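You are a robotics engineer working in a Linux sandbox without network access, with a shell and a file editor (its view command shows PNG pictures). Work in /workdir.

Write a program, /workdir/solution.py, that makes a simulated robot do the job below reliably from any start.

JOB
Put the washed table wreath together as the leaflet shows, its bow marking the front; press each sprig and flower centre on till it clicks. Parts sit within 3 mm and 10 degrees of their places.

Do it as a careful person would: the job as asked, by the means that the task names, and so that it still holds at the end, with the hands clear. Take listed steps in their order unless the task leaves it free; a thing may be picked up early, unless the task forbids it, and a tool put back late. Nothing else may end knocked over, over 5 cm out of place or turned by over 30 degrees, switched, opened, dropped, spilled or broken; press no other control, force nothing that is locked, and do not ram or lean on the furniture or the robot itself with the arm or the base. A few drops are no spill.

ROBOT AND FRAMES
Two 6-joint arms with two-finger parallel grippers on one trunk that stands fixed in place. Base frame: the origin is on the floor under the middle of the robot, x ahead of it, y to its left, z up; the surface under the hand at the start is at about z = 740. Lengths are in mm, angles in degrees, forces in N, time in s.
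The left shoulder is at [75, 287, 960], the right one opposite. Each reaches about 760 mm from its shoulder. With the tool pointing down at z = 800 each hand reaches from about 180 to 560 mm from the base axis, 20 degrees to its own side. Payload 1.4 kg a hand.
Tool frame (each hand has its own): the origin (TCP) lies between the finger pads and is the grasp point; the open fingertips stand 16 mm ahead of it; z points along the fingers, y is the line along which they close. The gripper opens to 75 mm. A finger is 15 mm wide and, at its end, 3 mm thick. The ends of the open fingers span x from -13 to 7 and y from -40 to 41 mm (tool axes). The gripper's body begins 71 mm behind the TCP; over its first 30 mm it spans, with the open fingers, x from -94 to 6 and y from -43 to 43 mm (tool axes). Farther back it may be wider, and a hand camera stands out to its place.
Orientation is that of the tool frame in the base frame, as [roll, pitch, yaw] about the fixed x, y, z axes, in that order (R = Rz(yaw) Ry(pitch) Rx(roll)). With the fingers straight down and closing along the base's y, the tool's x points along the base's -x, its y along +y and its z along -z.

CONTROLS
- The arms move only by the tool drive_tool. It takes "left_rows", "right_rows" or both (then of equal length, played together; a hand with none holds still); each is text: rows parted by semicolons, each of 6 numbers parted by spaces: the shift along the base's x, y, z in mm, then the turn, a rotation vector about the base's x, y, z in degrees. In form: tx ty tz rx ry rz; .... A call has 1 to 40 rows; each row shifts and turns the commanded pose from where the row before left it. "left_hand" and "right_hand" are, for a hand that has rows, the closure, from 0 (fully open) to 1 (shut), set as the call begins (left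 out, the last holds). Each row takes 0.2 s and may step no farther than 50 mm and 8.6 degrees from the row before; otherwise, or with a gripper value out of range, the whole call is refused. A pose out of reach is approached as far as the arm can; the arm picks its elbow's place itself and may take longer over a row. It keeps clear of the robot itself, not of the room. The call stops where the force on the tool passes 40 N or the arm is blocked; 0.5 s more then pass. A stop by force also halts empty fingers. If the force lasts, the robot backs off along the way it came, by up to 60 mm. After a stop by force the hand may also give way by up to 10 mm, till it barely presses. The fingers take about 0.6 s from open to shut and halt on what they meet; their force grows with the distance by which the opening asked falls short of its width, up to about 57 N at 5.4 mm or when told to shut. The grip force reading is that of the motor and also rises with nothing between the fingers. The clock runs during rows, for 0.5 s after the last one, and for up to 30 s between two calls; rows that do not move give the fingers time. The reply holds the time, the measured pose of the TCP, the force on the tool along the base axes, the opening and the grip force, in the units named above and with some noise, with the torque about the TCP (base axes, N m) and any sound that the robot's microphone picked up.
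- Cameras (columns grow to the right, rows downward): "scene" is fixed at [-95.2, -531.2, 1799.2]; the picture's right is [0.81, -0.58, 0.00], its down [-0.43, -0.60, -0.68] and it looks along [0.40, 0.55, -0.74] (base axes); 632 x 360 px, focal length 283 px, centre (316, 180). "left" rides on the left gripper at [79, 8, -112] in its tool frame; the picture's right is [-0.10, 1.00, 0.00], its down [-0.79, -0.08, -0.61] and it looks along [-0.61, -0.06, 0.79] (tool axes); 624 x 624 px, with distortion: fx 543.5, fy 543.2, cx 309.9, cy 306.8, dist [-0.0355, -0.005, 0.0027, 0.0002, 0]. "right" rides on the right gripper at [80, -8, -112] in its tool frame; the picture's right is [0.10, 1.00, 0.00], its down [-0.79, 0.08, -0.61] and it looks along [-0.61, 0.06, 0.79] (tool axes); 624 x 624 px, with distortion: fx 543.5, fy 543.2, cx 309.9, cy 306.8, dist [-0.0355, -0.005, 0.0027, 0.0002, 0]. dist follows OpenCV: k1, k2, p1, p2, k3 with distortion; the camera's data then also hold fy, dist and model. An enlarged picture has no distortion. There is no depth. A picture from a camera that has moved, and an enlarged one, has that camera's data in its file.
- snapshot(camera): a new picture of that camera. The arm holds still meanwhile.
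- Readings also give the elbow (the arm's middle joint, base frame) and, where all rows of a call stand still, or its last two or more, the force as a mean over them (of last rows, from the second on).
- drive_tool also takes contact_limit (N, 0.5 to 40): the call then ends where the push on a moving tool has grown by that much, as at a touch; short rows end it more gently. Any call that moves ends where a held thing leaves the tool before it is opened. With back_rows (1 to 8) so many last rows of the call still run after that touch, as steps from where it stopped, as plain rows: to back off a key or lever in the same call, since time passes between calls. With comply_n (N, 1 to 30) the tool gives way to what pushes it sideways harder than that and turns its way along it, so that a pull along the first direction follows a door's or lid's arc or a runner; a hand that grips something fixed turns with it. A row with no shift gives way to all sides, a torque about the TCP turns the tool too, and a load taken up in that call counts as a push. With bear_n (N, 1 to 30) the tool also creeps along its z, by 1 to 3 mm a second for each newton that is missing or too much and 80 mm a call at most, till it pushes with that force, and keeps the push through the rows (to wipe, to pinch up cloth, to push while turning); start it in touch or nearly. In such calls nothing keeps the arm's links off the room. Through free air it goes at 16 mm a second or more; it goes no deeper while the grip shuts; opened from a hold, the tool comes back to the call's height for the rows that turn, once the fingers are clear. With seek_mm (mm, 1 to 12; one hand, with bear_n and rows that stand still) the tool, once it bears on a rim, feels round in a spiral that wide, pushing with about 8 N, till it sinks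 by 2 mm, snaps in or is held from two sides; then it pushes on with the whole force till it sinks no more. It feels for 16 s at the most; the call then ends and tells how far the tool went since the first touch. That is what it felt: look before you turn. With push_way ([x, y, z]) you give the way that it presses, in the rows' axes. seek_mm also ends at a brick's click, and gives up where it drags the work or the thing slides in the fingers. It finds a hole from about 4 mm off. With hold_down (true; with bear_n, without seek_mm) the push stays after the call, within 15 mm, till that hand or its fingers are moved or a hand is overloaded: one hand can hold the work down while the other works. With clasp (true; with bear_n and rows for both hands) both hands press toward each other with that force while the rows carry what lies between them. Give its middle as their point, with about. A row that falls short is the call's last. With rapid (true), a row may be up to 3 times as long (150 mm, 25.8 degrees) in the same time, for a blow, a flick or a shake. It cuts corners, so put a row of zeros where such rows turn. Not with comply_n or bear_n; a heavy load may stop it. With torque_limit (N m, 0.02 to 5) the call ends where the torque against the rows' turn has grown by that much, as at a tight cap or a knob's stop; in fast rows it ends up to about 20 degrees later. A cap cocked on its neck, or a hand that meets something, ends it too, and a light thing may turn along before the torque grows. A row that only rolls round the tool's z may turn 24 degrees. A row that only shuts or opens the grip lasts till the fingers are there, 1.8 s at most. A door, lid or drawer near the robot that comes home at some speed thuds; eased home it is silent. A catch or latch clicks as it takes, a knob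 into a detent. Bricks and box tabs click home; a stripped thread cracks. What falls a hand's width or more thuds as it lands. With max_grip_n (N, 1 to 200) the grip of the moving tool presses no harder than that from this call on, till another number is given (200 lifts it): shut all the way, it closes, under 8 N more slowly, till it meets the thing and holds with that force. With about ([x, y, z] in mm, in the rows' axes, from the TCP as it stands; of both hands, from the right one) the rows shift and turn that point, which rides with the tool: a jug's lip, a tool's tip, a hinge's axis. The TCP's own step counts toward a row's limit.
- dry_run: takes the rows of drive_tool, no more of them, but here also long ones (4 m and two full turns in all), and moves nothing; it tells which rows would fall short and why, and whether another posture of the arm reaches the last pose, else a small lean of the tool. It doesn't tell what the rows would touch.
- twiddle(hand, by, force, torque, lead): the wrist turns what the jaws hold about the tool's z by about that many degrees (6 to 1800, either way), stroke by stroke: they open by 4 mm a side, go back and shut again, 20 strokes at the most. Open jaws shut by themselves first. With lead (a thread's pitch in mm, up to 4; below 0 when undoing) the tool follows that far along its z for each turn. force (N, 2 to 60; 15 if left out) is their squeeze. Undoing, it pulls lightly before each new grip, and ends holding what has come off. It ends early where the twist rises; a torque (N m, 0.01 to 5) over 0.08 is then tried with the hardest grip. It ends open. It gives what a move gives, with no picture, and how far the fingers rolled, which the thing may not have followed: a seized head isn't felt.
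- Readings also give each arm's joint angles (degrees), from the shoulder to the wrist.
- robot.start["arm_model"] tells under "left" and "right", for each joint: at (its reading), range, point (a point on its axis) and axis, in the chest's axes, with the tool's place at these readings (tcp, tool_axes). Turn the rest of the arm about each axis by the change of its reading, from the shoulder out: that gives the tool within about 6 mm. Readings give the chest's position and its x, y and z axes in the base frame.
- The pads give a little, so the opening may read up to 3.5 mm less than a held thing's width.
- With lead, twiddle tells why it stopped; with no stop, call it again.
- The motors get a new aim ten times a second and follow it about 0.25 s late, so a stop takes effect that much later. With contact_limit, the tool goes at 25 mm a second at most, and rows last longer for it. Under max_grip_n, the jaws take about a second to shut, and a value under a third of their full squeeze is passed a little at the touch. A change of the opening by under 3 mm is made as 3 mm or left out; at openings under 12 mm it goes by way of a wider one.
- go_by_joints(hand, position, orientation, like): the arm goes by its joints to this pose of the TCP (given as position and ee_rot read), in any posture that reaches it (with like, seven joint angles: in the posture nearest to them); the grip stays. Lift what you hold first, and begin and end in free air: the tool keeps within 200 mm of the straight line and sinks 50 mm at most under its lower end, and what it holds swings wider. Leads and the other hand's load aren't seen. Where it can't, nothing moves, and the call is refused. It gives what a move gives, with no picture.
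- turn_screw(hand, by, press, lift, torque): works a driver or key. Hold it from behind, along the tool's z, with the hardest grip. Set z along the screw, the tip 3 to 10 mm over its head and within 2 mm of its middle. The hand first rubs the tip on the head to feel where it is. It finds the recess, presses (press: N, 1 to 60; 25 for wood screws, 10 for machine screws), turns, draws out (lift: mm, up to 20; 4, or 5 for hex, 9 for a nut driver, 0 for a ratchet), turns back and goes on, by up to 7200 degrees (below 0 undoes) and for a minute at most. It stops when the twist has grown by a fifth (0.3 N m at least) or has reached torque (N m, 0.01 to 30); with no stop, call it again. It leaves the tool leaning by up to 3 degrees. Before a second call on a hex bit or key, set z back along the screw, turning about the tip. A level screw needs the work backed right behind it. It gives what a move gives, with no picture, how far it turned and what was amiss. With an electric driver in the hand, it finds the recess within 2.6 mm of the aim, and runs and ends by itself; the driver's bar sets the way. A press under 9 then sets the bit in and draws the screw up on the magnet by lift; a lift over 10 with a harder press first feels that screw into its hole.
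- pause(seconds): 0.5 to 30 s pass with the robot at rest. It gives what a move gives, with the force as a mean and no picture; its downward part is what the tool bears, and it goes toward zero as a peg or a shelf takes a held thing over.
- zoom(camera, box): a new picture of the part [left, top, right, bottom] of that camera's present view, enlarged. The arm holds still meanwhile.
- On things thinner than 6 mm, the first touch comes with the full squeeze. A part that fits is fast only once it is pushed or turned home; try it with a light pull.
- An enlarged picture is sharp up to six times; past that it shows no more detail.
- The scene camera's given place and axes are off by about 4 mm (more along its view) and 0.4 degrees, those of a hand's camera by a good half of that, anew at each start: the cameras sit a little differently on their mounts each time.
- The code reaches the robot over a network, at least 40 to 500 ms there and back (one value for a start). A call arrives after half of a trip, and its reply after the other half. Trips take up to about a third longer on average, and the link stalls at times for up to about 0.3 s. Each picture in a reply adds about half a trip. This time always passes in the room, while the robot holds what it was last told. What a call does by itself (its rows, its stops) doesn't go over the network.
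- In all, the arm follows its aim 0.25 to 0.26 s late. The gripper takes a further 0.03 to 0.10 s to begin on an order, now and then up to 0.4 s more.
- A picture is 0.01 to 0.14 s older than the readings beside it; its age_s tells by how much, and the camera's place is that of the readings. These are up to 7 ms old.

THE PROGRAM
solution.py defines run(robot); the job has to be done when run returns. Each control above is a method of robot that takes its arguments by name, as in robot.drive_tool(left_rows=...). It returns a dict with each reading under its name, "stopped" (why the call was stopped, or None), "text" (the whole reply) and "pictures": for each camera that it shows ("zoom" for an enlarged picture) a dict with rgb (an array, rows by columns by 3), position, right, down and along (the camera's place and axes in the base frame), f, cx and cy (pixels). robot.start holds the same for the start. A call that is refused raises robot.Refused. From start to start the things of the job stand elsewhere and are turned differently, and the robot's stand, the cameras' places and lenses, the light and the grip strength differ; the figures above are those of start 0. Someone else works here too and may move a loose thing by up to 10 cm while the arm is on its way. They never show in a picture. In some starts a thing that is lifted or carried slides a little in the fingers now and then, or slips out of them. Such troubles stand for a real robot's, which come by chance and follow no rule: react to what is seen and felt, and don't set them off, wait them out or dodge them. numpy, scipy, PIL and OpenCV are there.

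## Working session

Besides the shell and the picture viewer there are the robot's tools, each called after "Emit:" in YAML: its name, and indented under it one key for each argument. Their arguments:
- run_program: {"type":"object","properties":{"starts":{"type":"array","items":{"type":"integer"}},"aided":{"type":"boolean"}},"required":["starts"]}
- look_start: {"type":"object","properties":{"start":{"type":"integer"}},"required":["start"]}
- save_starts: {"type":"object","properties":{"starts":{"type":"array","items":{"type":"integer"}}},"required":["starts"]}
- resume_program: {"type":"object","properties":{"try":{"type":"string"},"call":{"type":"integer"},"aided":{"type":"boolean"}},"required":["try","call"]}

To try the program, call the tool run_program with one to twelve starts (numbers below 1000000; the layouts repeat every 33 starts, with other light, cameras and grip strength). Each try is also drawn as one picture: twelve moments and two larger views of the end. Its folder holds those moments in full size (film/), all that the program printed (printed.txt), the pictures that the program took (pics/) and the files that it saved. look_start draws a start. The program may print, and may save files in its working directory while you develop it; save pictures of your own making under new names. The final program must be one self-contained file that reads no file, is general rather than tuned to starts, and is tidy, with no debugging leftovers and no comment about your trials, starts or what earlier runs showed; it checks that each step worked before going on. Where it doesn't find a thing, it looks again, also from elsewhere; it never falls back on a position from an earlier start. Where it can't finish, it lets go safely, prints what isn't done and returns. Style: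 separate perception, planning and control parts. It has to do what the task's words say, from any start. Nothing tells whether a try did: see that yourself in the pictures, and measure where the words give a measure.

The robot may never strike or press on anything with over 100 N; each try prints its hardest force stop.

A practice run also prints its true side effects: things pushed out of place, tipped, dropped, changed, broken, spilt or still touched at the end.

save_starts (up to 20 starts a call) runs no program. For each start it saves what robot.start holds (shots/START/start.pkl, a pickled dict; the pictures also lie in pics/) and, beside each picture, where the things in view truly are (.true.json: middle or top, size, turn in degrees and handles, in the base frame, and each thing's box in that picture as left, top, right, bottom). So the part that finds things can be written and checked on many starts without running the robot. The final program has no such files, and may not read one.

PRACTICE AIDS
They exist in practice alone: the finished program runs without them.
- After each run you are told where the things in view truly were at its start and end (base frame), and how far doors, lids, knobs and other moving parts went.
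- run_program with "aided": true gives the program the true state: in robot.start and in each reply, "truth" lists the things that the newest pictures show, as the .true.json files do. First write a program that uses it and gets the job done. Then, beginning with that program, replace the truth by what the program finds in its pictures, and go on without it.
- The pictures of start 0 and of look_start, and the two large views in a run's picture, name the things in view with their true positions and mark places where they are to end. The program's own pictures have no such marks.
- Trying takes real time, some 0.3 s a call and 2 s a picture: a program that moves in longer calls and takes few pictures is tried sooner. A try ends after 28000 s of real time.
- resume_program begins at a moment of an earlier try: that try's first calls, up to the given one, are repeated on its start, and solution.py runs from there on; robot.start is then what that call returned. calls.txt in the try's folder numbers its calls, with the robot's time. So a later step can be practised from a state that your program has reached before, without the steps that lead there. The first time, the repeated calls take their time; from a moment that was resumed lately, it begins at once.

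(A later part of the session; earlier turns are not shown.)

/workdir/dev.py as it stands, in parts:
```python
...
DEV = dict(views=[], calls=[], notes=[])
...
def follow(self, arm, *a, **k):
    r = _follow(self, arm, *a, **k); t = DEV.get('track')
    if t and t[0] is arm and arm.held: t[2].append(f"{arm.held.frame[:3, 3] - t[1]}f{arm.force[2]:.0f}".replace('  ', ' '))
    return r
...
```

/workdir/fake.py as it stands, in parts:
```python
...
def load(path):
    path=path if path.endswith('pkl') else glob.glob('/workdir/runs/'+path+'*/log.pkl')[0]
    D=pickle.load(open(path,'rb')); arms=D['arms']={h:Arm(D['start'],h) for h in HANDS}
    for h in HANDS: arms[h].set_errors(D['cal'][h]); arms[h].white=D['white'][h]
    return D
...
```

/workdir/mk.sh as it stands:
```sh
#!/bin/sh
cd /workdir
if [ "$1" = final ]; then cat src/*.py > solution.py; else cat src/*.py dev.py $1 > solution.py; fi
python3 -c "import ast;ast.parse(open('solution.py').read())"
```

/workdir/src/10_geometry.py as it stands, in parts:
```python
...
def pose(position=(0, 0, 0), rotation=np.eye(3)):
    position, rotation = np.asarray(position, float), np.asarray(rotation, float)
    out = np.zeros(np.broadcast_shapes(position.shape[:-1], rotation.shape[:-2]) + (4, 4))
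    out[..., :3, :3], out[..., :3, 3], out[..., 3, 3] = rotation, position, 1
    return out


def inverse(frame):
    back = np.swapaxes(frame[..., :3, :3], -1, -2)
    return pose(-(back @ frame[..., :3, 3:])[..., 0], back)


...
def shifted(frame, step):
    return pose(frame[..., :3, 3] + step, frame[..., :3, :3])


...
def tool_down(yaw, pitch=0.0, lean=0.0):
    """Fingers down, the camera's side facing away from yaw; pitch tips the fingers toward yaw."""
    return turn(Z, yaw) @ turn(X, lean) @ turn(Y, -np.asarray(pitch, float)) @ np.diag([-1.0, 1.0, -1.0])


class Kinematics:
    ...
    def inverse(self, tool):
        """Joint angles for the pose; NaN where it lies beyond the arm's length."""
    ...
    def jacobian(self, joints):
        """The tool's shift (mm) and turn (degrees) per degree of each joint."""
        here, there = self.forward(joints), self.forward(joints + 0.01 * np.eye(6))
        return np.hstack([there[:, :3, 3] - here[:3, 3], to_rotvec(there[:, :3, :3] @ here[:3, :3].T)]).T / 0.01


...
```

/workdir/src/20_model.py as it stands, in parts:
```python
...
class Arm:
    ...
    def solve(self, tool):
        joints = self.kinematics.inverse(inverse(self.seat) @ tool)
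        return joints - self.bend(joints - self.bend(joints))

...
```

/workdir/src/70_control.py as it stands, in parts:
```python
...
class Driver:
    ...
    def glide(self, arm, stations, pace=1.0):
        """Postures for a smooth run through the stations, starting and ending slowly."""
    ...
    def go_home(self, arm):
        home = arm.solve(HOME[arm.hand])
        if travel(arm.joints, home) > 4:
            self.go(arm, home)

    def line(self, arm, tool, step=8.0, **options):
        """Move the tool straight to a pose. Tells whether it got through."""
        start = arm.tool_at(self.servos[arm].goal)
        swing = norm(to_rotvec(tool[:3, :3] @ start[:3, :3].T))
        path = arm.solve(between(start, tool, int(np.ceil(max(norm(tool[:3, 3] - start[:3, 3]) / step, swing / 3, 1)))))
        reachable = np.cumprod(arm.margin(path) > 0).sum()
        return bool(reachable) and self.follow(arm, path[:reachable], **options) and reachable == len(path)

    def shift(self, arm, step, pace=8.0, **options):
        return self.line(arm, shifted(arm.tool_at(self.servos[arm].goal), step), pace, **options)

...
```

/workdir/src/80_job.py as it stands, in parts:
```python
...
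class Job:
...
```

```bash
cd /workdir && cat src/30_ring.py src/35_colour.py
```

```text
# ======================================================================================
# PERCEPTION: outlines, the ring, and the arms' calibration on it
# ======================================================================================

def fill_hulls(view, point_sets):
    mask = np.zeros(view.rgb.shape[:2], np.uint8)
    for points in point_sets:
        hull = cv2.convexHull(view.project(points).astype(np.float32))
        cv2.fillConvexPoly(mask, np.round(np.clip(hull, -9000, 9000) * 16).astype(np.int32), 1, shift=4)
    return mask


def gripper_mask(view, tool, width, grow=10):
    """Where a hand's own camera sees its gripper."""
    parts = [corners for side in (-1, 1) for corners in finger_corners(width, side)]
    parts.append(np.array([(x, y, z) for x in (-60, 6) for y in (-70, 70) for z in (-95, -68)], float))
    mask = fill_hulls(view, [apply(tool, corners) for corners in parts])
    reach = int(grow * view.focal[0] / 540)
    return cv2.distanceTransform(1 - mask, cv2.DIST_L2, 3) <= reach


def cylinder_outline(view, frame, cylinders, step=2.0):
    """Points (in the frame) on the joint outline of upright cylinders, and its normals in the picture."""
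    eye = apply(inverse(frame), view.eye)
    points, tangents, outwards = [], [], []
    for x, y, low, high, radius in cylinders:
        toward, distance = bearing(eye - [x, y, 0]), np.hypot(eye[0] - x, eye[1] - y)
        half = np.degrees(np.arccos(min(1.0, radius / max(distance, 1e-6))))
        count = int(np.clip(4 * radius / step + 1, 4, 40))
        spread = (np.arange(count) + 0.5) / count
        far, near = toward + half + (360 - 2 * half) * spread, toward - half + 2 * half * spread
        rims = [(far if eye[2] > high else near, high), (near if eye[2] > low else far, low)]
        for angles, level in rims if distance > radius else [(360 * spread, high if eye[2] > high else low)]:
            points.append(radius * heading(angles) + [x, y, level])
            tangents.append(heading(angles + 90))
            outwards.append(heading(angles))
        count = int((high - low) / step)
        for angle in (toward - half, toward + half) if distance > 2 * radius and count else ():
            levels = low + (high - low) * (np.arange(count) + 0.5) / count
            points.append(radius * heading(angle) + [x, y, 0] + levels[:, None] * Z)
            tangents.append(np.tile(Z, (count, 1)))
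            outwards.append(np.tile(heading(angle), (count, 1)))
    points, tangents, outwards = map(np.vstack, (points, tangents, outwards))
    pixels = view.project(apply(frame, points))
    along = view.project(apply(frame, points + 0.1 * tangents)) - pixels
    normals = unit(along[:, ::-1] * [1, -1])
    normals *= np.sign((normals * (view.project(apply(frame, points + 0.1 * outwards)) - pixels)).sum(1))[:, None]
    covered = fill_hulls(view, [apply(frame, cylinder_points(c, 24)) for c in cylinders])
    free = view.inside(pixels, 8) & (sample(covered, pixels + 3 * normals) == 0)
    return points[free], normals[free]


def find_edges(strength, member, pixels, normals, reach, least, blur=1.0):
    """Along each normal, where the strength falls most on leaving the member mask."""
    steps = np.arange(-reach - 2 * blur, reach + 2.01 * blur, 0.5 * blur)
    line = pixels[:, None] + steps[None, :, None] * normals[:, None]
    values, inside = sample(strength, line), sample(member, line) > 0.5
    fall, steps = values[:, :-4] - values[:, 4:], steps[2:-2]
    usable = fall * (inside[:, :-4] | np.c_[inside[:, :2], inside[:, :-6]])
    best = np.clip((usable * np.exp(-0.5 * (steps / (1.2 * reach))**2)).argmax(1), 1, len(steps) - 2)
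    rows = np.arange(len(pixels))
    before, at, after = fall[rows, best - 1], fall[rows, best], fall[rows, best + 1]
    fine = np.clip(0.5 * (before - after) / np.minimum(before - 2 * at + after, -1e-6), -1, 1) * 0.5 * blur
    return pixels + (steps[best] + fine)[:, None] * normals, usable[rows, best] > least


def peg_colour(view):
    """How much greener than red each pixel is, and which pixels have the pegs' green."""
    red, green, blue = cv2.split(cv2.GaussianBlur(view.rgb.astype(np.float32), (0, 0), 0.7))
    return green - red, ((green > 1.15 * red + 3) & (green > 1.3 * blue + 3)).astype(np.float32)


def fit_cylinders(view, frame, cylinders, colour, reaches, slack):
    """The frame moved till the cylinders' outline lies on the coloured edges; slack is how far each
    of its six freedoms may be off. Also gives the edges found and the share of the outline that matched."""
    strength, member = colour
    pivot = pose(np.mean([(c[0], c[1], c[3]) for c in cylinders], axis=0))
    start, change = frame @ pivot, np.zeros(6)
    for reach in reaches:
        points, normals = cylinder_outline(view, frame, cylinders)
        if len(points) < 6:
            return frame, None, 0.0
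        edges, found = find_edges(strength, member, view.project(apply(frame, points)), normals, reach, 5.0)
        if found.sum() < 6:
            return frame, None, 0.0
        points, normals, edges = points[found], normals[found], edges[found]

        def misfit(six):
            moved = nudged(start, six * slack) @ inverse(pivot)
            across = ((view.project(apply(moved, points)) - edges) * normals).sum(1)
            return np.r_[np.sign(across) * np.sqrt(np.log1p((4 * across / reach)**2)), six]
        change = least_squares(misfit, change, method="lm").x
        frame = nudged(start, change * slack) @ inverse(pivot)
    close = np.abs(((view.project(apply(frame, points)) - edges) * normals).sum(1)) < 0.4 * reaches[-1]
    return frame, (points[close], normals[close], edges[close]), close.sum() / len(found)


def top_down(view, height, x_range, y_range, cell):
    """The picture laid flat on a level: cell positions, their pixels, and their colours."""
    xs, ys = np.arange(*x_range, cell), np.arange(*y_range, cell)
    cells = np.stack(np.meshgrid(xs, ys, [height], indexing="ij"), -1)[:, :, 0]
    pixels = view.project(cells).astype(np.float32)
    pixels[((cells - view.eye) @ view.pose[:3, 2]) < 20] = -99
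    return cells, pixels, cv2.remap(view.rgb, pixels, None, cv2.INTER_LINEAR)


def spot_ring(view, hidden):
    """The middle of the dark ring on its pale plate, and how well it matches (0 to 1)."""
    cell = 3.0
    cells, pixels, flat = top_down(view, 757.0, (100, 800), (-400, 500), cell)
    seen = view.inside(pixels) & (sample(hidden.astype(np.uint8), pixels) == 0)
    pale = np.log(flat[..., 2].astype(np.float32) + 12)
    span = np.arange(-42, 43) * cell
    radius = np.hypot(span[:, None], span[None])
    bright = ((radius > 36) & (radius < 64)) | ((radius > 110) & (radius < 118)) | (radius < 22)
    dark = (radius > 76) & (radius < 100)

    def total(image, kernel):
        return cv2.filter2D((image * seen).astype(np.float32), -1, kernel.astype(np.float32), borderType=cv2.BORDER_CONSTANT)
    counts = [np.maximum(total(np.ones_like(pale), k), 1) for k in (bright, dark)]
    means = [total(pale, k) / n for k, n in zip((bright, dark), counts)]
    spread = sum(total(pale**2, k) / n - m**2 for k, n, m in zip((bright, dark), counts, means)) / 2
    gap = np.maximum(means[0] - means[1], 0) / 2
    score = gap**2 / (gap**2 + spread + 0.01) * np.minimum(1, np.minimum(counts[0] / bright.sum(), counts[1] / dark.sum()) / 0.55)
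    best = np.unravel_index(score.argmax(), score.shape)
    return cells[best] * [1, 1, 0], float(score[best])


def match_pegs(view, ring, colour, pegs, shift, spins):
    """Coarse search: the ring's pose that lays most of the pegs on green."""
    points = np.array([(x, y, level) for i in pegs for x, y, low, high, _ in peg_cylinders(i) for level in [(low + high) / 2]])
    between = np.array([turn(Z, 15) @ PEGS[i] + RING_TOP * Z for i in pegs])
    distance = cv2.distanceTransform((colour[1] == 0).astype(np.uint8), cv2.DIST_L2, 3)
    steps = np.arange(-shift, shift + 1, 3)
    offsets = np.stack(np.meshgrid(steps, steps), -1).reshape(-1, 2)
    toward = unit(view.eye - apply(ring, RING_TOP * Z))
    best = (np.inf,)
    for spin in spins:
        for nearer in (-12, 0, 12):
            trial = shifted(ring @ pose(rotation=turn(Z, spin)), nearer * toward)
            pixels = np.round(view.project(apply(trial, np.vstack([points, between])))[None] + offsets[:, None]).astype(int)
            seen = view.inside(pixels)
            pixels = np.clip(pixels, 0, view.size - 1)
            gaps = distance[pixels[..., 1], pixels[..., 0]]
            cost = np.where(seen, np.minimum(gaps, 12), 9)[:, :len(points)].sum(1) + 6 * (seen & (gaps < 1))[:, len(points):].sum(1)
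            if cost.min() < best[0]:
                best = (cost.min(), trial, offsets[cost.argmin()])
    _, trial, offset = best
    swing = view.pose @ pose(rotation=from_rotvec(np.degrees([-offset[1], offset[0], 0] / view.focal[0])))
    wanted = view.project(apply(trial, points)) + offset
    trial = swing @ inverse(view.pose) @ trial @ pose(RING_TOP * Z)
    fine = least_squares(lambda six: np.r_[(view.project(apply(nudged(trial, six), points - RING_TOP * Z)) - wanted).ravel(), 3 * six[3:5]],
                         np.zeros(6), method="lm").x
    return nudged(trial, fine) @ pose(-RING_TOP * Z)


def fit_ring(view, ring, shift=60, spins=np.arange(-8, 9, 2), pegs=range(12)):
    """The ring's pose as this picture shows it, with the matched edges; None if it isn't seen well."""
    colour = peg_colour(view)
    cylinders = [c for i in pegs for c in peg_cylinders(i)]
    ring = match_pegs(view, ring, colour, pegs, shift, spins)
    ring, edges, share = fit_cylinders(view, ring, cylinders, colour, (10, 6, 4, 3, 2.5), np.array([30, 30, 30, 8, 8, 8.0]))
    if edges is None or share < 0.5 or len(edges[0]) < 150:
        return None
    return ring, edges


def bow_votes(view, ring):
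    """How much red lies where the bow would be, for each quarter turn of the ring."""
    red, green, blue = cv2.split(cv2.GaussianBlur(view.rgb.astype(np.float32), (0, 0), 1.0))
    mask = ((red > 2.2 * green) & (red > 1.9 * blue) & (red > 30)).astype(np.float32)
    patch = np.array([(x, y, z) for x in (104, 108, 112) for y in np.arange(-16, 17, 2) for z in (758, 762, 766)], float)
    pixels = [view.project(apply(ring @ pose(rotation=turn(Z, 90 * k)), patch)) for k in range(4)]
    return np.array([(sample(mask, p) * view.inside(p)).mean() for p in pixels])


def calibrate(arms, sightings, ring):
    """Fit the arms' errors and the ring's place to sightings of (arm, joints, ring as seen from the camera).
    Gives the ring and each sighting's misfit."""
    probes = np.vstack([PEGS[::3] + PEG_TOP * Z, [[0, 0, 860.0]]])
    groups = [(arm, *map(np.array, zip(*[s[1:] for s in sightings if s[0] is arm]))) for arm in arms if any(s[0] is arm for s in sightings)]

    def unpack(values):
        for arm, own in zip(arms, values[:34].reshape(2, 17)):
            arm.set_errors(own)
        return ring @ pose([values[34], values[35], 0], turn(Z, values[36]))

    def gaps(values):
        placed = apply(unpack(values), probes)
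        return np.concatenate([apply(arm.tool_at(joints) @ arm.mount @ seen, probes) - placed for arm, joints, seen in groups])

    expected = np.r_[np.tile([0.5, 0.6, 0.5, 2, 1.5, 3, 1.5, 1.5, 2, 0.15, 0.15, 0.15, 8, 3, 2.5, 0.2, 1.0], 2), 100, 100, 30]
    values = least_squares(lambda v: np.r_[gaps(v).ravel() / 0.6, v / expected], np.zeros(37), loss="soft_l1", f_scale=2.0).x
    return unpack(values), np.sqrt((gaps(values)**2).sum(-1).mean(-1))


# ======================================================================================
# PERCEPTION: colours
# ======================================================================================

COLOURS = ("unseen", "other", "wood", "grey", "cream", "amber", "yellow", "pink", "purple", "red", "tube", "leaf", "dark")
CODE = {name: code for code, name in enumerate(COLOURS)}


def plate_colour(view, ring):
    """The colour of the plate inside the ring, which serves as this camera's white."""
    pixels = view.project(apply(ring, 50 * heading(np.arange(0, 360, 5.0)) + PLATE_TOP * Z))
    pixels = pixels[view.inside(pixels) & (sample(view.hidden, pixels) == 0)]
    return np.array([np.median(sample(view.rgb[..., channel], pixels)) for channel in range(3)], float)


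def chroma(view, blur=0.8):
    """Per pixel, as logarithms and against the camera's white: red over green, blue over green, brightness."""
    red, green, blue = cv2.split(np.log((cv2.GaussianBlur(view.rgb.astype(np.float32), (0, 0), blur) / view.arm.white + 0.022).astype(np.float32)))
    return red - green, blue - green, np.maximum(np.maximum(red, green), blue)


def label_colours(view):
    """For each pixel, the code of its colour."""
    red, blue, light = chroma(view, 0.8 * max(1.0, view.focal[0] / 1100))
    tests = {
        "grey": (red > -0.16) & (red < 0.12) & (blue > -0.07) & (blue < 0.25) & (light > -1.3),
        "cream": (red > -0.03) & (red < 0.17) & (blue <= -0.07) & (blue > -0.5) & (light > -1.5),
        "amber": (red > 0.1) & (red < 0.5) & (blue < -0.42),
        "wood": (red > 0.1) & (red < 0.45) & (np.abs(blue + 1.35 * red) < 0.11 + 0.1 * red) & (light > -1.6),
        "yellow": (red > 0.1) & (red < 0.5) & (blue < -0.55 - 0.7 * red),
        "red": (red > 0.55) & (blue > -0.22),
        "pink": (red > 0.3) & (blue > 0.24 * red + 0.02),
        "purple": (blue > 0.3) & (blue > 1.3 * red) & (red > 0),
        "dark": ((red < -0.27) & (light < -0.8)) | ((red < -0.12) & (light < -2.0)),
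        "leaf": (red < -0.1 - 0.13 * (blue + 0.4)) & (red < 0.05) & (blue < -0.36) & (blue < 0.95 * red - 0.05),
        "tube": (red < -0.16 + 0.21 * blue) & (blue < 0.95 * red - 0.05) & (blue > -1.15) & (light > -1.7),
    }
    labels = np.full(red.shape, CODE["other"], np.uint8)
    for name, passed in tests.items():
        labels[passed] = CODE[name]
    tube = (labels == CODE["tube"]).astype(np.uint8)
    speck = cv2.getStructuringElement(cv2.MORPH_ELLIPSE, (2 * int(view.focal[0] / 200) + 1,) * 2)
    labels[tube > cv2.morphologyEx(tube, cv2.MORPH_OPEN, speck)] = CODE["leaf"]
    labels[view.hidden] = CODE["unseen"]
    return labels


class Evidence:
    """The colours in a few pictures, to be asked about points in space."""

    def __init__(self, views, blur=1.2):
        self.views, self.blur = views, blur
        self.labels = [label_colours(view) for view in views]
        self.masks = {}

    def mask(self, index, names):
        if (index, names) not in self.masks:
            found = np.array([name in names for name in COLOURS], np.float32)[self.labels[index]]
            self.masks[index, names] = cv2.GaussianBlur(found, (0, 0), self.blur * self.views[index].focal[0] / 300)
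        return self.masks[index, names]

    def count(self, points, names):
        """For points (rows, columns, 3): in how many pictures they have these colours, and in how many they show."""
        hits, seen = np.zeros((2,) + points.shape[:-1], np.float32)
        for index, view in enumerate(self.views):
            pixels = view.project(points).astype(np.float32)
            hits += cv2.remap(self.mask(index, names), pixels, None, cv2.INTER_LINEAR)
            seen += cv2.remap(self.mask(index, COLOURS[1:]), pixels, None, cv2.INTER_LINEAR)
        return hits, seen

    def share(self, points, names):
        hits, seen = self.count(points, names)
        return hits / (seen + 0.15)

    def mean_share(self, points, names):
        hits, seen = self.count(points, names)
        return hits.mean(1) / (seen.mean(1) + 0.12)

    def masked(self, hulls):
        """The same evidence, with what the hulls of these point sets cover counted as unseen."""
        rest = copy(self)
        rest.labels = [np.where(fill_hulls(view, hulls), CODE["unseen"], labels) for view, labels in zip(self.views, self.labels)]
        rest.masks = {}
        return rest

    def without(self, parts):
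        return self.masked([points for part in parts for points in part.outline()])

    def without_ring(self, world):
        hulls = [cylinder_points((0, 0, PLATE_TOP, PEG_TOP, RING_RADIUS + 12), 24)] + [cylinder_points(peg_cylinders(i)[1][:2] + (RING_TOP, STEM_TOP, 10)) for i in STEMS]
        return self.masked([apply(world.ring, points) for points in hulls] + [points for part in world.fitted for points in part.outline()])
```

```bash
cd /workdir && cat src/40_parts.py fake.py; cat /tmp/extra.py; ls runs | tail -20; ls /tmp/*.py
```

```text
# ======================================================================================
# PERCEPTION: the loose parts, the trays, and what else stands on the table
# ======================================================================================

def hoops(*rings, count=8):
    """Points on circles, each given as (height, radius)."""
    return np.vstack([radius * heading((np.arange(count) + k / 2) * 360.0 / count) + height * Z for k, (height, radius) in enumerate(rings)])


FOLIAGE = hoops((19, 15), (24, 6), (28, 17), (37, 17), (40, 6), (46, 14), (54, 8))
TUBE = hoops((2, 4.5), (8, 4.5), count=5)
PETALS = hoops((4, 12), (4, 18), (4, 22), count=12)
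GROUND = ("wood", "grey", "cream")
OWN_COLOURS = {"leaf": ("leaf", "tube"), "berry": ("dark", "red"), "pink": ("pink",), "purple": ("purple",),
               "centre": ("yellow",), "candle": ("amber", "yellow")}

# What each part looks like: points in its frame, their colours, and their weight.
LOOKS = {
    "leaf": [(FOLIAGE, OWN_COLOURS["leaf"], 0.8), (hoops((66, 8)), OWN_COLOURS["leaf"], -0.05)],
    "berry": [(FOLIAGE, OWN_COLOURS["berry"], 0.8), (hoops((56, 5)), ("red",), 0.2)],
    "pink": [(PETALS, ("pink",), 1.0), (hoops((4, 30), count=12), ("pink",), -0.4)],
    "purple": [(PETALS, ("purple",), 1.0), (hoops((4, 30), count=12), ("purple",), -0.4)],
    "centre": [(hoops((2, 7), (8, 8), (14, 7)), ("yellow",), 1.1), (hoops((4, 20), count=12), COLOURS[1:], -0.6),
               (hoops((4, 20), count=12), GROUND, 0.6)],
    "candle": [(hoops((96, 2), (101, 2), count=4), OWN_COLOURS["candle"], 0.7), (hoops((90, 17), (90, 22), count=10), ("cream", "grey"), 0.25),
               (hoops((90, 15), count=10), OWN_COLOURS["candle"], -0.8), (hoops((25, 18), (50, 18), (75, 18)), ("cream",), 0.3)],
}

# How each part can rest: the tilt of its axis, and the height of its middle over the floor.
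RESTS = {"sprig": ((0, 30.5), (90, 15.5)), "flower": ((0, 14.0), (0, 4.0)), "centre": ((0, 8.0),), "candle": ((0, 53.5),)}


def resting_frames(family, values):
    """Frames from rows of: the middle's x, y and z, the axis' bearing, and its tilt."""
    rotation = turn(Z, values[..., 3]) @ turn(Y, values[..., 4])
    return pose(values[..., :3] - rotation[..., 2] * SHAPES[family][-1][1] / 2, rotation)


def likeness(evidence, kind, frames):
    """How well a part in each of these frames would explain the pictures (up to about 1)."""
    total = sum(weight * evidence.mean_share(apply(frames, points), names) for points, names, weight in LOOKS[kind])
    if FAMILY[kind] == "sprig":
        total += np.where(frames[:, 2, 2] > 0.7, 0.08, 0.35 * evidence.mean_share(apply(frames, TUBE), ("tube",)))
    return total


def climb(score, start, spread, rounds=7, count=70):
    """The values near the start that score best, found by sampling ever more narrowly."""
    rng, best, spread = np.random.default_rng(0), np.array(start, float), np.array(spread, float)
    for _ in range(rounds):
        steps = rng.normal(size=(count // 2, len(best))) * spread
        trials = best + np.vstack([steps, -steps, 0 * best])
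        best = trials[np.argsort(score(trials))[-count // 9:]].mean(0)
        spread *= 0.72
    return best, float(score(best[None])[0])


def fit_part(evidence, kind, near, floor, reach=12.0):
    """The best way for such a part to rest near this spot, and its likeness."""
    family, found = FAMILY[kind], []
    for tilt, height in RESTS[family]:
        def score(values):
            strain = ((values[:, 2] - floor - height) / 3)**2 + ((values[:, 4] - tilt) / 5)**2
            return likeness(evidence, kind, resting_frames(family, values)) - 0.01 * strain
        steps = np.linspace(-reach, reach, 5)
        trials = np.stack(grid(near[0] + steps, near[1] + steps, [floor + height], np.arange(0, 360, 20) if tilt else [0], [tilt]), 1)
        values, worth = climb(score, trials[score(trials).argmax()], (4, 4, 2, 10 * bool(tilt), 3 * bool(tilt)))
        found.append((worth, Part(kind, resting_frames(family, values))))
    worth, part = max(found, key=lambda pair: pair[0])
    return part, worth


def level_cells(area, cell, height):
    return np.stack(np.meshgrid(np.arange(*area[0], cell), np.arange(*area[1], cell), [height], indexing="ij"), -1)[:, :, 0]


def apart(part, others):
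    """Whether the part can lie where it does, given the others."""
    return all(norm(part.middle - other.middle) > 0.85 * (part.radius + other.radius) for other in others)


def heat_map(evidence, kind, cells):
    """For each cell of the floor, how much it looks as if such a part were there."""
    def share(level, names, size):
        return cv2.blur(evidence.share(cells + level * Z, names), (size, size))
    own = OWN_COLOURS[kind]
    if kind == "candle":
        return share(98, own, 2) * share(90, ("cream", "grey"), 13)
    if kind == "centre":
        return share(6, own, 4) * share(0, GROUND, 15)
    return share(10, own, 11) if FAMILY[kind] == "flower" else np.maximum(share(14, own, 9), share(40, own, 9))


def find_parts(evidence, wanted, area, world):
    """The likeliest parts in the area (ranges of x and y), at most the wanted number of each kind."""
    cells, found = level_cells(area, 3.0, TRAY_Z), []
    for kind, count in wanted.items():
        heat, fits, radius = heat_map(evidence, kind, cells), [], SHAPES[FAMILY[kind]][-1][2]
        while count and heat.max() > 0.25 and len(fits) < 2 * count + 5:
            near = cells[np.unravel_index(heat.argmax(), heat.shape)]
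            part, worth = fit_part(evidence, kind, near, world.floor(near), 18.0 if FAMILY[kind] == "sprig" else 6.0)
            heat[(norm((cells - near)[..., :2]) < radius + 6) | (norm((cells - part.middle)[..., :2]) < radius + 12)] = 0
            fits.append((worth, part))
        kept = []
        for worth, part in sorted(fits, key=lambda pair: -pair[0]):
            if worth > 0.5 and len(kept) < count and apart(part, kept + world.fitted):
                kept.append(part)
        found += kept
        if kind == "candle":
            evidence = evidence.without(kept)
    return [refit(evidence, part, found, world.floor(part.middle))[0] if part.family == "sprig" else part for part in found]


def refit(evidence, part, others, floor, reach=12.0):
    """The part fitted anew, without being misled by its neighbours."""
    near = [other for other in others if other is not part and norm(other.middle - part.middle) < 100]
    return fit_part(evidence.without(near), part.kind, part.middle, floor, reach)


def rectangle(half, step=12.0):
    """Points along a rectangle's sides, without its corners."""
    x, y = (np.arange(-size + 18, size - 17, step) for size in half)
    return np.array([(a, side * half[1], 0) for a in x for side in (-1, 1)] + [(side * half[0], b, 0) for b in y for side in (-1, 1)])


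def find_tray(evidence, area):
    """The frame of the grey tray in the area, or None."""
    def score(values, band):
        frames = pose(values[:, :3], turn(Z, values[:, 3]))
        inner, outer = apply(frames, rectangle(TRAY_HALF - band)), apply(frames, rectangle(TRAY_HALF + band))
        return evidence.mean_share(inner, ("grey", "cream")) - evidence.mean_share(outer, ("grey", "cream")) / 2 + evidence.mean_share(outer, ("wood",)) / 2

    cells = level_cells(area, 6.0, RIM_TOP)
    grey = evidence.share(cells, ("grey", "cream")) - evidence.share(cells, ("wood",))
    trials = []
    for yaw in np.arange(0, 180, 4):
        kernel = np.zeros((71, 71), np.float32)
        for band in (-9, 9):
            spots = np.round(rectangle(TRAY_HALF + band, 5.0) @ turn(Z, yaw).T / 6).astype(int) + 35
            kernel[spots[:, 0], spots[:, 1]] = -np.sign(band)
        fit = cv2.filter2D(grey, -1, kernel / np.abs(kernel).sum(), borderType=cv2.BORDER_CONSTANT)
        trials.append((fit.max(), np.r_[cells[np.unravel_index(fit.argmax(), fit.shape)], yaw]))
    values = climb(lambda v: score(v, 5.0), max(trials, key=lambda pair: pair[0])[1], (5, 5, 3, 2), 5)[0]
    values, worth = climb(lambda v: score(v, 2.0), values, (2, 2, 2, 0.7), 5)
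    return pose(values[:3] * [1, 1, 0], turn(Z, values[3])) if worth > 0.55 else None


def find_clutter(evidence, area, world):
    """Where the table is bare, and columns for all that stands on it and is not known."""
    cell = 10.0
    cells = level_cells(area, cell, TABLE_Z)
    wood, seen = evidence.count(cells, ("wood",))
    flat = cells.reshape(-1, 3)
    known = np.min([solid.distance(flat) for solid in world.floors()[1:] + world.fixtures() + world.part_solids()], 0).reshape(wood.shape) < 30
    foreign = (seen > 0.5) & (wood < 0.25 * seen) & (wood < 0.9) & ~known & (cells[..., 0] > world.ring[0, 3] - 100)
    foreign = cv2.morphologyEx(foreign.astype(np.uint8), cv2.MORPH_OPEN, np.ones((3, 3), np.uint8), borderType=cv2.BORDER_REPLICATE) > 0
    heights = np.zeros(wood.shape)
    for level in np.arange(0.0, 270, 30):
        foreign &= evidence.count(cells + level * Z, ("wood",))[0] < 0.9
        heights[foreign] = level + 30
    columns = []
    for i, j in np.ndindex(len(cells) // 2, cells.shape[1] // 2):
        height = heights[2 * i:2 * i + 2, 2 * j:2 * j + 2].max()
        if height:
            columns.append(Solid(pose(cells[2 * i, 2 * j] + [5, 5, height / 2]), (10, 10, height / 2)))
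    return flat[((wood > 0.8 * seen) & (seen > 0.9)).ravel()], columns
"""Offline helpers."""
import pickle,glob,time,sys
for f in sorted(glob.glob('/workdir/src/*.py')): exec(compile(open(f).read(),f,'exec'))
np.set_printoptions(precision=1,suppress=True,linewidth=200)
def load(path):
    path=path if path.endswith('pkl') else glob.glob('/workdir/runs/'+path+'*/log.pkl')[0]
    D=pickle.load(open(path,'rb')); arms=D['arms']={h:Arm(D['start'],h) for h in HANDS}
    for h in HANDS: arms[h].set_errors(D['cal'][h]); arms[h].white=D['white'][h]
    return D
def _off(D): D.setdefault('off',np.zeros(3))
def view_of(D,e):
    p=dict(e['pic']); p['rgb']=cv2.imdecode(p['rgb'],1); v=View(p); a=D['arms'][e['hand']]
    v.arm,v.joints=a,e['joints']; v.tool=a.tool_at(v.joints); v.pose=v.tool@a.mount; v.hidden=gripper_mask(v,v.tool,e['arms'][e['hand']]['width']); return v
def tile(ims,cols,w=620,out='/tmp/m1.png'):
    ims=[cv2.resize(np.ascontiguousarray(i),(w,int(w*ims[0].shape[0]/ims[0].shape[1])),interpolation=cv2.INTER_AREA) for i in ims]
    while len(ims)%cols: ims.append(0*ims[0])
    cv2.imwrite(out,np.vstack([np.hstack(ims[i:i+cols]) for i in range(0,len(ims),cols)])[...,::-1])
PAL=np.array([(0,0,0),(70,70,90),(150,100,50),(200,200,200),(255,240,170),(255,160,0),(255,255,0),(255,120,180),(130,60,255),(255,0,0),(0,255,255),(120,220,0),(0,90,50)],np.uint8)
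def mosaic(views,level,xr,yr):
    import warnings; warnings.simplefilter('ignore'); st=[]
    for v in views:
        cells,px,flat=top_down(v,level,xr,yr,1.0)
        ok=v.inside(px)&(sample(v.hidden,px)==0); f=flat/v.arm.white*200; f[~ok]=np.nan; st.append(f)
    return np.clip(np.nan_to_num(np.nanmedian(st,0)),0,255).astype(np.uint8)
def draw_part(im,proj,p,col=(255,0,255)):
    for pts in p.outline(): cv2.polylines(im,[np.round(cv2.convexHull(proj(pts).astype(np.float32))*16).astype(np.int32)],True,col,1,cv2.LINE_AA,4)
def world_of(s):
    w=pickle.load(open('/workdir/worlds.pkl','rb'))[s]; W=World(); W.ring=w['ring']; W.trays=w['trays']; W.tray_pegs=w['pegs']; W.bare=w['bare']; W.surveyed=True
    W.room=[Solid(pose((a+b)/2),(b-a)/2) for a,b in w['room']]; W.loose=[Part(k,f) for k,f in w['loose']]
    arms=[Arm(w['start'],h) for h in HANDS]
    for a in arms: a.set_errors(w['cal'][a.hand]); a.joints=a.solve(HOME[a.hand])
    return W,arms
def state_of(D,e):
    """World and arms as they were at this view."""
    W=World(); W.ring=e['ring']; W.loose=[Part(k,f) for k,f in e['loose']]; W.surveyed=True
    for st,fl in zip(W.steps,e['filled']):
        for s,f in zip(st,fl): s.filled=f
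    holder=None
    for h,a in D['arms'].items():
        r=e['arms'][h]; a.joints,a.width,a.held=r['joints'],r['width'],None
        if r['held']: a.held=Part(r['held'],None); a.hold=Hold(*r['hold']); a.place_in_hand(r['in_hand']); holder=a
    return W,holder
def groups(D,who):
    out=[]; last=None
    for e in D['views']:
        if e['who']==who:
            if last is None or last['who']!=who or e['n']-last['n']>4 or (who=='take_aim' and e['arms'][e['hand']]['held']): out.append([])
            out[-1].append(e)
        last=e
    return out
def true_of(D,es,p):
    T=[t for e in es for t in (e['truth'] or []) if 'size' in t]
    return min(T,key=lambda t:norm(t['centre']-p)) if T else None
def crop(v,c,mm,size=400):
    """crop round a point; gives the image and a projector"""
    h=mm*v.scale(c)/2; m=v.project(c); k=size/(2*h)
    im=cv2.warpAffine(v.rgb,np.array([[k,0,-k*(m[0]-h)],[0,k,-k*(m[1]-h)]]),(size,size),flags=cv2.INTER_CUBIC)
    return np.clip(255*(im/255.)**0.7,0,255).astype(np.uint8),lambda p:(v.project(p)-m+h)*k
def dots(im,px,col,r=1):
    for p in px: cv2.circle(im,tuple(np.round(p*8).astype(int).tolist()),r*8,col,-1,cv2.LINE_AA,3)

_steps = leaflet_steps
def work(self):
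    for arm in self.arms: self.driver.go_home(arm)
    self.measure_ring(); self.survey()
    for k, n in ((0, 1), (3, 2), (4, 2), (1, 2), (2, 1)):
        step = self.world.steps[k]
        for _ in range(n):
            seats = [s for i, s in enumerate(step) if not s.filled and (k != 4 or self.world.steps[3][i].filled)]
            if seats: self.run_errand(seats)
Job.work = work
011_start1
012_start1
013_start33
013_start34
013_start35
013_start36
013_start37
013_start38
013_start39
013_start40
013_start41
013_start42
013_start43
013_start44
014_start33
015_start33
016_start33
016_start34
016_start36
016_start43
/tmp/cal1.py
/tmp/cal2.py
/tmp/cal3.py
/tmp/cal4.py
/tmp/cal5.py
/tmp/cal6.py
/tmp/ev.py
/tmp/extra.py
/tmp/g.py
/tmp/plan1.py
/tmp/recal.py
/tmp/show.py
/tmp/t.py
/tmp/worlds.py
```

```bash
cd /workdir && ls runs/016_start33 | head; sed -n 1,6p runs/016_start33/calls.txt | cut -c1-400; python3 - <<'E'
import pickle
D=pickle.load(open('/workdir/runs/016_start33/log.pkl','rb'))
print(D['calls'][80])
E
grep -v '^      !' runs/016_start33/notes.txt | cut -c1-260 | head -40
```

```text
calls.txt
film
film.png
log.pkl
notes.txt
pics
printed.txt
solution.py
1 2.6 s drive_tool
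2 5.2 s drive_tool
3 9.7 s drive_tool
4 9.7 s snapshot
5 14.4 s drive_tool
6 17.5 s drive_tool
(81, 'zoom', {'stopped': None, '1.41 times; it has an f, cx and cy of its own': ''})
ring [415.7  19.7] 131.0 off [-0.3 -0.3  0. ]
survey 68 {'candle': 1, 'berry': 4, 'leaf': 4, 'purple': 2, 'pink': 2, 'centre': 4} trays 2 room 218
ERRAND 68 candle [ 361.4 -246.4  796. ] up r h64p15 c0 o65 [] r c3 
   look True [ 0.4 -0.5  0.6] est-true [ 0.1 -0.6 -0.5] tilt 0
   pick 77 True w 48.5 [0.  0.  0.1]
   inhand 83 0.95 est-true [ 0.2 -1.3 -1.4] tilt 1 -> est-true [ 1.5 -0.  -0.8] tilt 1 [-2.2  0.1 -0. ] 0.3
   align 83 3 0.91 0.95 dseat [ 0.7 -0.2]
   engage 88 True [-2.7 -1.8 11.7]f-2 [-0.8 -1.1 14. ]f-1 [-0.1 -0.3 12.9]f-1 [ 0.4 -0.4 6.2]f-1
   press 91 True [-0.2 -0.3 -0.4]f1 [-0.2 -0.4 -0.5]f3 [1. 1.3 0.6]f-2
ERRAND 93 berry [421.1 311.1 759.7] ly l h22p120 c2 o47 ['h49p45'] r c3 
   look True [3.5 2.  0. ] est-true [4.  3.4 0.7] tilt 90
   pick 102 True w 30.0 [0.6 0.  0.1]
   inhand 107 0.15 est-true [ 2.2 -3.4  2.9] tilt 45 -> est-true [ 2.2 -3.4  2.9] tilt 45 [0. 0. 0.] 0.0
   handed 112 w 29.8 [-0.2  0.  -1.3]
   inhand 119 0.21 est-true [ 0.2 -0.9  5.1] tilt 1 -> est-true [ 0.2 -0.9  5.1] tilt 1 [0. 0. 0.] 0.0
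   align 119 3 0.95 0.21 dseat [-0.5  0.2]
   engage 123 True [ 1.4 1.3 16. ]f2 [-0.5 -0.2 15. ]f1 [0.3 0.4 5.6]f1
   press 129 False [0.2 0.3 4.4]f3 [0.2 0.5 4.3]f5 [0.4 0.9 3.9]f8 [2.3 2.1 3.6]f9 [11.5 11.5 3.1]f8 [11.1 10.3 6.8]f-0
   inhand 136 0.19 est-true [0.2 0.3 5.1] tilt 1 -> est-true [0.2 0.3 5.1] tilt 1 [0. 0. 0.] 0.0
   align 136 3 0.05 0.19 dseat [0. 0.]
   engage 139 True [ 0. 0. 14.]f2 [-0.1 0.  7. ]f2
   press 145 False [-0.2 -0.8 1.4]f2 [-0.2 -0.7 1.2]f4 [-0.1 -0.5 1.1]f6 [2. 1.5 1.1]f10 [8.7 8.2 0.9]f9 [-0.4 -0.3 -3.1]f1
   inhand 152 0.2 est-true [-0.2 -0.3  4.9] tilt 2 -> est-true [-0.2 -0.3  4.9] tilt 2 [0. 0. 0.] 0.0
   align 152 3 0.06 0.2 dseat [0. 0.]
   engage 155 True [-0.6 0.1 15.1]f2 [ 0.3 -0.7 6.8]f0
   press 161 False [0.1 0.9 0.4]f2 [-0.5 0.1 -2.2]f2 [ 0.9 0.9 -6.2]f3 [ 3.9 3.9 -8.5]f3 [ 5.5  6.2 -10.4]f6 [-0.4 -0.2 -2.9]f-0
   XX 162 run_errand NoWay a berry part didn't go on
   set_down 167 [325.7 149.7 740. ] [0. 0. 1.]
ERRAND 167 berry [325.7 149.7 770.5] up l h49p15 c0 o47 [] l c3 
   look True [0.5 4.2 0.5] est-true [0.5 0.2 1. ] tilt 0
   pick 177 True w 29.8 [-1.8  0.  -1.1]
   inhand 183 0.12 est-true [ 0.9 -0.1  1.3] tilt 1 -> est-true [ 0.9 -0.1  1.3] tilt 1 [0. 0. 0.] 0.0
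   align 183 3 0.08 0.12 dseat [0. 0.]
   engage 186 True [ 0.4 0.4 15.3]f0 [-0.5 -0.3 6.9]f1
   press 192 False [-0.3 -1.1 0.5]f2 [-1.2 -0.4 -3.8]f1 [-0.5 -0.6 -7.5]f2 [ -0.9 -0.8 -15.3]f1 [ -0.6 -0.9 -16.3]f5 [-0.1 -1. -1.1]f-2
   inhand 200 0.15 est-true [ 0.7 -0.   2.5] tilt 0 -> est-true [ 0.7 -0.   2.5] tilt 0 [0. 0. 0.] 0.0
   align 200 3 0.05 0.15 dseat [0. 0.]
   engage 203 True [-0.3 -0.2 13.8]f-1 [ 0.5 -0.2 8. ]f0
   press 209 False [ 0.6 -0.9 0.7]f1 [-0.  0. -2.5]f1 [-0.1 -0.7 -6.9]f2 [ -0.5 -0.4 -13.8]f1 [ -0.4 -0.2 -16.6]f6 [ 0.1 -0. -1.7]f-2
   inhand 216 0.11 est-true [ 1.3 -0.1  2. ] tilt 0 -> est-true [ 1.3 -0.1  2. ] tilt 0 [0. 0. 0.] 0.0
```

```bash
cd /workdir && cat > /tmp/exp1.py <<'E'

def work(self):
    d = self.driver; rec = []
    for arm in self.arms: d.go_home(arm)
    arm = self.arms[0]; s = d.servos[arm]
    def log(tag):
        r = d.robot.last
        rec.append(dict(tag=tag, aim=s.aim, q=arm.joints + arm.play, cmd=arm.kinematics.inverse(s.aim), W=np.r_[r['left_force'], r['left_moment']], J=arm.kinematics.jacobian(arm.joints)))
    for yaw, pitch, lean in ((-30, 0, 0), (-30, 40, 0), (-30, 10, 25), (40, 30, 0)):
        tool = pose([275, 150, 756], tool_down(yaw, pitch, lean))
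        d.follow(arm, d.glide(arm, [arm.solve(shifted(tool, 130 * Z))]), 0); log('free')
        d.line(arm, shifted(tool, 20 * Z)); log('free')
        for k in range(6):
            d.shift(arm, -8 * Z, 3.0); log('press')
        d.line(arm, shifted(tool, 130 * Z)); log('free')
    DEV['rec'] = rec
Job.work = work
E
sh mk.sh /tmp/exp1.py
```

```text
(no output)
```

Emit:
run_program:
  starts: [33]
  aided: true

```text
start 33: the program ran to its end; ended at 62 s after 38 calls; force stops 0; side effects: none; picture: runs/017_start33/film.png
truly, at the start (base frame, mm): wreath ring middle [416.0, 20.0, 779.0], turned -139.0 degrees; plastic flower middle [555.0, -240.0, 758.0], turned -85.0 degrees; plastic flower middle [563.0, -330.0, 758.0], turned -85.0 degrees; plastic flower middle [485.0, -337.0, 758.0], turned -85.0 degrees; plastic flower middle [478.0, -247.0, 758.0], turned -85.0 degrees; battery candle middle [362.0, -246.0, 797.0], turned -85.0 degrees; berry sprig middle [653.0, 287.0, 755.0], turned -1.0 degrees; flower centre middle [570.0, -478.0, 748.0], turned -171.0 degrees; leaf sprig middle [553.0, 293.0, 774.0], turned -16.0 degrees; berry sprig middle [435.0, 260.0, 759.0], turned 80.0 degrees; flower centre middle [453.0, -484.0, 748.0], turned -89.0 degrees; leaf sprig middle [484.0, 349.0, 759.0], turned -44.0 degrees; berry sprig middle [421.0, 310.0, 759.0], turned -13.0 degrees; flower centre middle [349.0, -340.0, 752.0], turned -85.0 degrees; leaf sprig middle [262.0, 481.0, 755.0], turned 147.0 degrees; berry sprig middle [340.0, 360.0, 760.0], turned 94.0 degrees
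truly, at the end (base frame, mm): wreath ring middle [416.0, 20.0, 779.0], turned -139.0 degrees; plastic flower middle [555.0, -240.0, 758.0], turned -85.0 degrees; plastic flower middle [563.0, -330.0, 758.0], turned -85.0 degrees; plastic flower middle [485.0, -337.0, 758.0], turned -85.0 degrees; plastic flower middle [478.0, -247.0, 758.0], turned -85.0 degrees; battery candle middle [362.0, -246.0, 797.0], turned -85.0 degrees; berry sprig middle [653.0, 287.0, 755.0], turned -1.0 degrees; leaf sprig middle [553.0, 293.0, 774.0], turned -16.0 degrees; berry sprig middle [435.0, 260.0, 759.0], turned 80.0 degrees; leaf sprig middle [484.0, 349.0, 759.0], turned -44.0 degrees; berry sprig middle [421.0, 310.0, 759.0], turned -13.0 degrees; flower centre middle [349.0, -340.0, 752.0], turned -85.0 degrees; leaf sprig middle [262.0, 481.0, 755.0], turned 147.0 degrees; berry sprig middle [340.0, 360.0, 760.0], turned 94.0 degrees; flower centre middle [346.0, -434.0, 748.0], turned -46.0 degrees; leaf sprig middle [409.0, 377.0, 774.0], turned -43.0 degrees
cpu 0 wall 50 views 0 calls 38 [0, 0, 0, 0, 0]
```

```bash
cd /workdir && cat > /tmp/c.py <<'E'
from fake import *
D=pickle.load(open('/workdir/runs/017_start33/log.pkl','rb')); R=D['rec']
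np.set_printoptions(precision=2,suppress=True,linewidth=200)
T=[];E=[]
for r in R:
    J=r['J'].copy(); J[:3]*=180/np.pi/1000   # m/rad
    tau=J.T@r['W']; e=r['cmd']-r['q']; T.append(tau);E.append(e)
    print(r['tag'],r['W'],'tau',tau,'e',e)
T=np.array(T);E=np.array(E)
for i in range(6):
    A=np.c_[np.radians(E[:,i]),np.ones(len(E))]; k=np.linalg.lstsq(A,-T[:,i],rcond=None)[0]; print(i,k,np.std(A@k+T[:,i]))
E
python3 -c "import sys;sys.path.insert(0,'/workdir');exec(open('/tmp/c.py').read())"
```

```text
free [-1.6   2.8   1.6   0.02  0.01 -0.09] tau [-0.27 -0.15  0.69  0.79  0.24 -0.16] e [-0.02  0.42  0.36 -0.19 -0.03  0.09]
free [-0.4   0.6   2.3   0.01  0.05  0.02] tau [-0.09 -0.38  0.03  0.31  0.01  0.01] e [ 0.03  0.51  0.46 -0.56  0.03  0.13]
press [ 0.6  -0.8   2.5  -0.01  0.03 -0.01] tau [ 0.09 -0.77 -0.69 -0.09 -0.09  0.01] e [ 0.05  0.44  0.47 -0.49  0.03  0.05]
press [-0.8   0.6   2.9   0.04  0.08  0.04] tau [-0.05 -0.41  0.18  0.46 -0.02  0.04] e [ 0.06  0.48  0.4  -0.48  0.03  0.06]
press [-1.    0.3   7.   -0.07 -0.03  0.  ] tau [ 0.09 -1.55 -0.43  0.49 -0.12  0.01] e [ 0.04  1.18  0.45 -1.12  0.03  0.05]
press [-3.2   2.5  12.4   0.   -0.08  0.  ] tau [-0.05 -2.22  0.3   1.47  0.03 -0.02] e [-0.    2.56  0.65 -2.7   0.03  0.1 ]
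press [-1.8   2.4  18.2  -0.02 -0.15  0.  ] tau [-0.24 -3.94 -0.93  1.4   0.15 -0.05] e [ 0.04  3.63  1.33 -4.93  0.11  0.04]
press [-2.1   1.3  25.4  -0.06 -0.19 -0.02] tau [ 0.06 -5.81 -1.91  1.64 -0.07 -0.02] e [ 0.04  4.7   1.95 -7.13  0.05  0.05]
free [-0.3  -0.6  -3.1  -0.02 -0.05  0.05] tau [ 0.12  0.69  0.51 -0.21 -0.09  0.08] e [ 0.26 -0.48 -0.58  0.26  0.06  0.26]
free [ 4.1  -0.4   0.2   0.02  0.07 -0.09] tau [-0.44 -0.24 -1.11 -0.7   0.26 -0.13] e [ 0.18 -0.23  0.19 -0.13  0.31  0.05]
free [ 0.5   0.8   1.7   0.    0.06 -0.03] tau [-0.22 -0.35 -0.45 -0.14  0.12 -0.05] e [ 0. -0.  0.  0.  0.  0.]
press [-0.8  -0.4   2.3   0.03  0.07  0.04] tau [ 0.17 -0.43 -0.49 -0.12 -0.1   0.07] e [-0. -0.  0.  0.  0. -0.]
press [ 0.2   0.3   1.7  -0.02  0.04 -0.05] tau [-0.04 -0.39 -0.5  -0.18  0.01 -0.03] e [ 0.  0.  0. -0.  0.  0.]
press [-0.2   0.7   2.   -0.02  0.08 -0.01] tau [-0.11 -0.36 -0.35 -0.06  0.03  0.01] e [ 0.  0.  0. -0.  0.  0.]
press [0.2  0.7  1.8  0.03 0.07 0.03] tau [-0.21 -0.33 -0.39 -0.09  0.13 -0.  ] e [ 0.  0.  0. -0.  0.  0.]
press [-0.5   0.4   2.1   0.    0.07  0.  ] tau [-0.01 -0.37 -0.35 -0.06 -0.01  0.02] e [ 0. -0. -0.  0.  0.  0.]
press [-0.4   0.4   2.7  -0.01  0.06 -0.01] tau [-0.02 -0.54 -0.58 -0.16 -0.    0.01] e [ 0. -0. -0.  0.  0.  0.]
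free [-0.2  -1.6  -3.8  -0.06 -0.04  0.05] tau [ 0.33  0.8   1.02  0.22 -0.25  0.12] e [ 0.01 -0.73 -0.71  0.36 -0.24 -0.12]
free [-2.4   3.5  -1.1  -0.06  0.05 -0.05] tau [-0.34  0.57  1.62  0.91 -0.07 -0.09] e [ 0.18  0.43 -0.89  0.33  0.62  0.14]
free [ 0.4   0.5   2.1  -0.03  0.07 -0.04] tau [-0.13 -0.44 -0.19  0.13  0.16 -0.11] e [ 0.  0.  0. -0.  0.  0.]
press [-0.2   0.2   2.   -0.01  0.06 -0.02] tau [ 0.01 -0.38 -0.1   0.17  0.07 -0.07] e [-0. -0.  0.  0.  0. -0.]
press [ 0.6   0.4   2.2  -0.01  0.07 -0.06] tau [-0.11 -0.49 -0.28  0.1   0.19 -0.14] e [0. 0. 0. 0. 0. 0.]
press [-0.4   0.8   2.   -0.03  0.08 -0.01] tau [-0.1  -0.28  0.14  0.3   0.08 -0.08] e [ 0. -0.  0.  0.  0. -0.]
press [-0.8   0.5   1.6   0.    0.06 -0.01] tau [ 0.02 -0.17  0.22  0.31  0.02 -0.06] e [0. 0. 0. 0. 0. 0.]
press [-0.2   0.9   1.8   0.    0.09 -0.03] tau [-0.13 -0.21  0.17  0.31  0.12 -0.11] e [-0.  0.  0. -0.  0. -0.]
press [ 0.4   0.2   1.8  -0.04  0.05 -0.04] tau [-0.06 -0.43 -0.27  0.05  0.12 -0.08] e [-0.  0.  0. -0.  0. -0.]
free [-0.5   0.2  -2.8  -0.08  0.01  0.01] tau [ 0.02  0.63  0.64 -0.05 -0.28  0.09] e [-0.28 -0.91 -0.91  0.26 -0.1  -0.33]
free [ 1.8  -2.2   0.8   0.02  0.06 -0.01] tau [ 0.22 -0.34 -1.09 -0.63 -0.05  0.09] e [ 0.17 -0.3  -0.35  0.37  0.71  0.75]
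free [-1.    0.1   2.9   0.04  0.04  0.01] tau [ 0.11 -0.51 -0.18  0.23  0.03 -0.05] e [ 0.  0.  0. -0.  0.  0.]
press [ 0.4  -1.1   1.3  -0.03 -0.01  0.  ] tau [ 0.18 -0.49 -0.71 -0.29 -0.04  0.06] e [ 0. -0.  0.  0.  0.  0.]
press [-0.5   0.1   2.2  -0.02  0.05  0.  ] tau [ 0.05 -0.43 -0.23  0.11  0.   -0.03] e [0. 0. 0. 0. 0. 0.]
press [-1.2   0.    3.3  -0.03  0.05 -0.01] tau [ 0.18 -0.63 -0.27  0.2  -0.05 -0.05] e [0. 0. 0. 0. 0. 0.]
press [-1.9  -0.4   1.5  -0.01  0.05  0.01] tau [ 0.35 -0.16  0.18  0.28 -0.24 -0.05] e [0. 0. 0. 0. 0. 0.]
press [-0.1  -0.5   1.3  -0.02  0.04  0.02] tau [ 0.1  -0.33 -0.35 -0.06 -0.05  0.03] e [ 0.  0.  0. -0.  0.  0.]
press [-0.5   0.8   2.1   0.02  0.09 -0.04] tau [-0.06 -0.28  0.05  0.29  0.08 -0.11] e [ 0.  0.  0. -0.  0.  0.]
free [ 1.4   0.   -2.6  -0.06  0.07 -0.01] tau [-0.2   0.55  0.28 -0.22 -0.05  0.03] e [ 0.2  -1.25 -0.43 -0.16  0.21 -0.31]
0 [20.11  0.01] 0.17013820657189072
1 [58.78  0.27] 0.3523679792329124
2 [45.18  0.11] 0.4780897742344791
3 [14.85 -0.08] 0.33282314954482084
4 [-3.36 -0.  ] 0.1229479150707873
5 [-1.28  0.02] 0.0696336889275591
```

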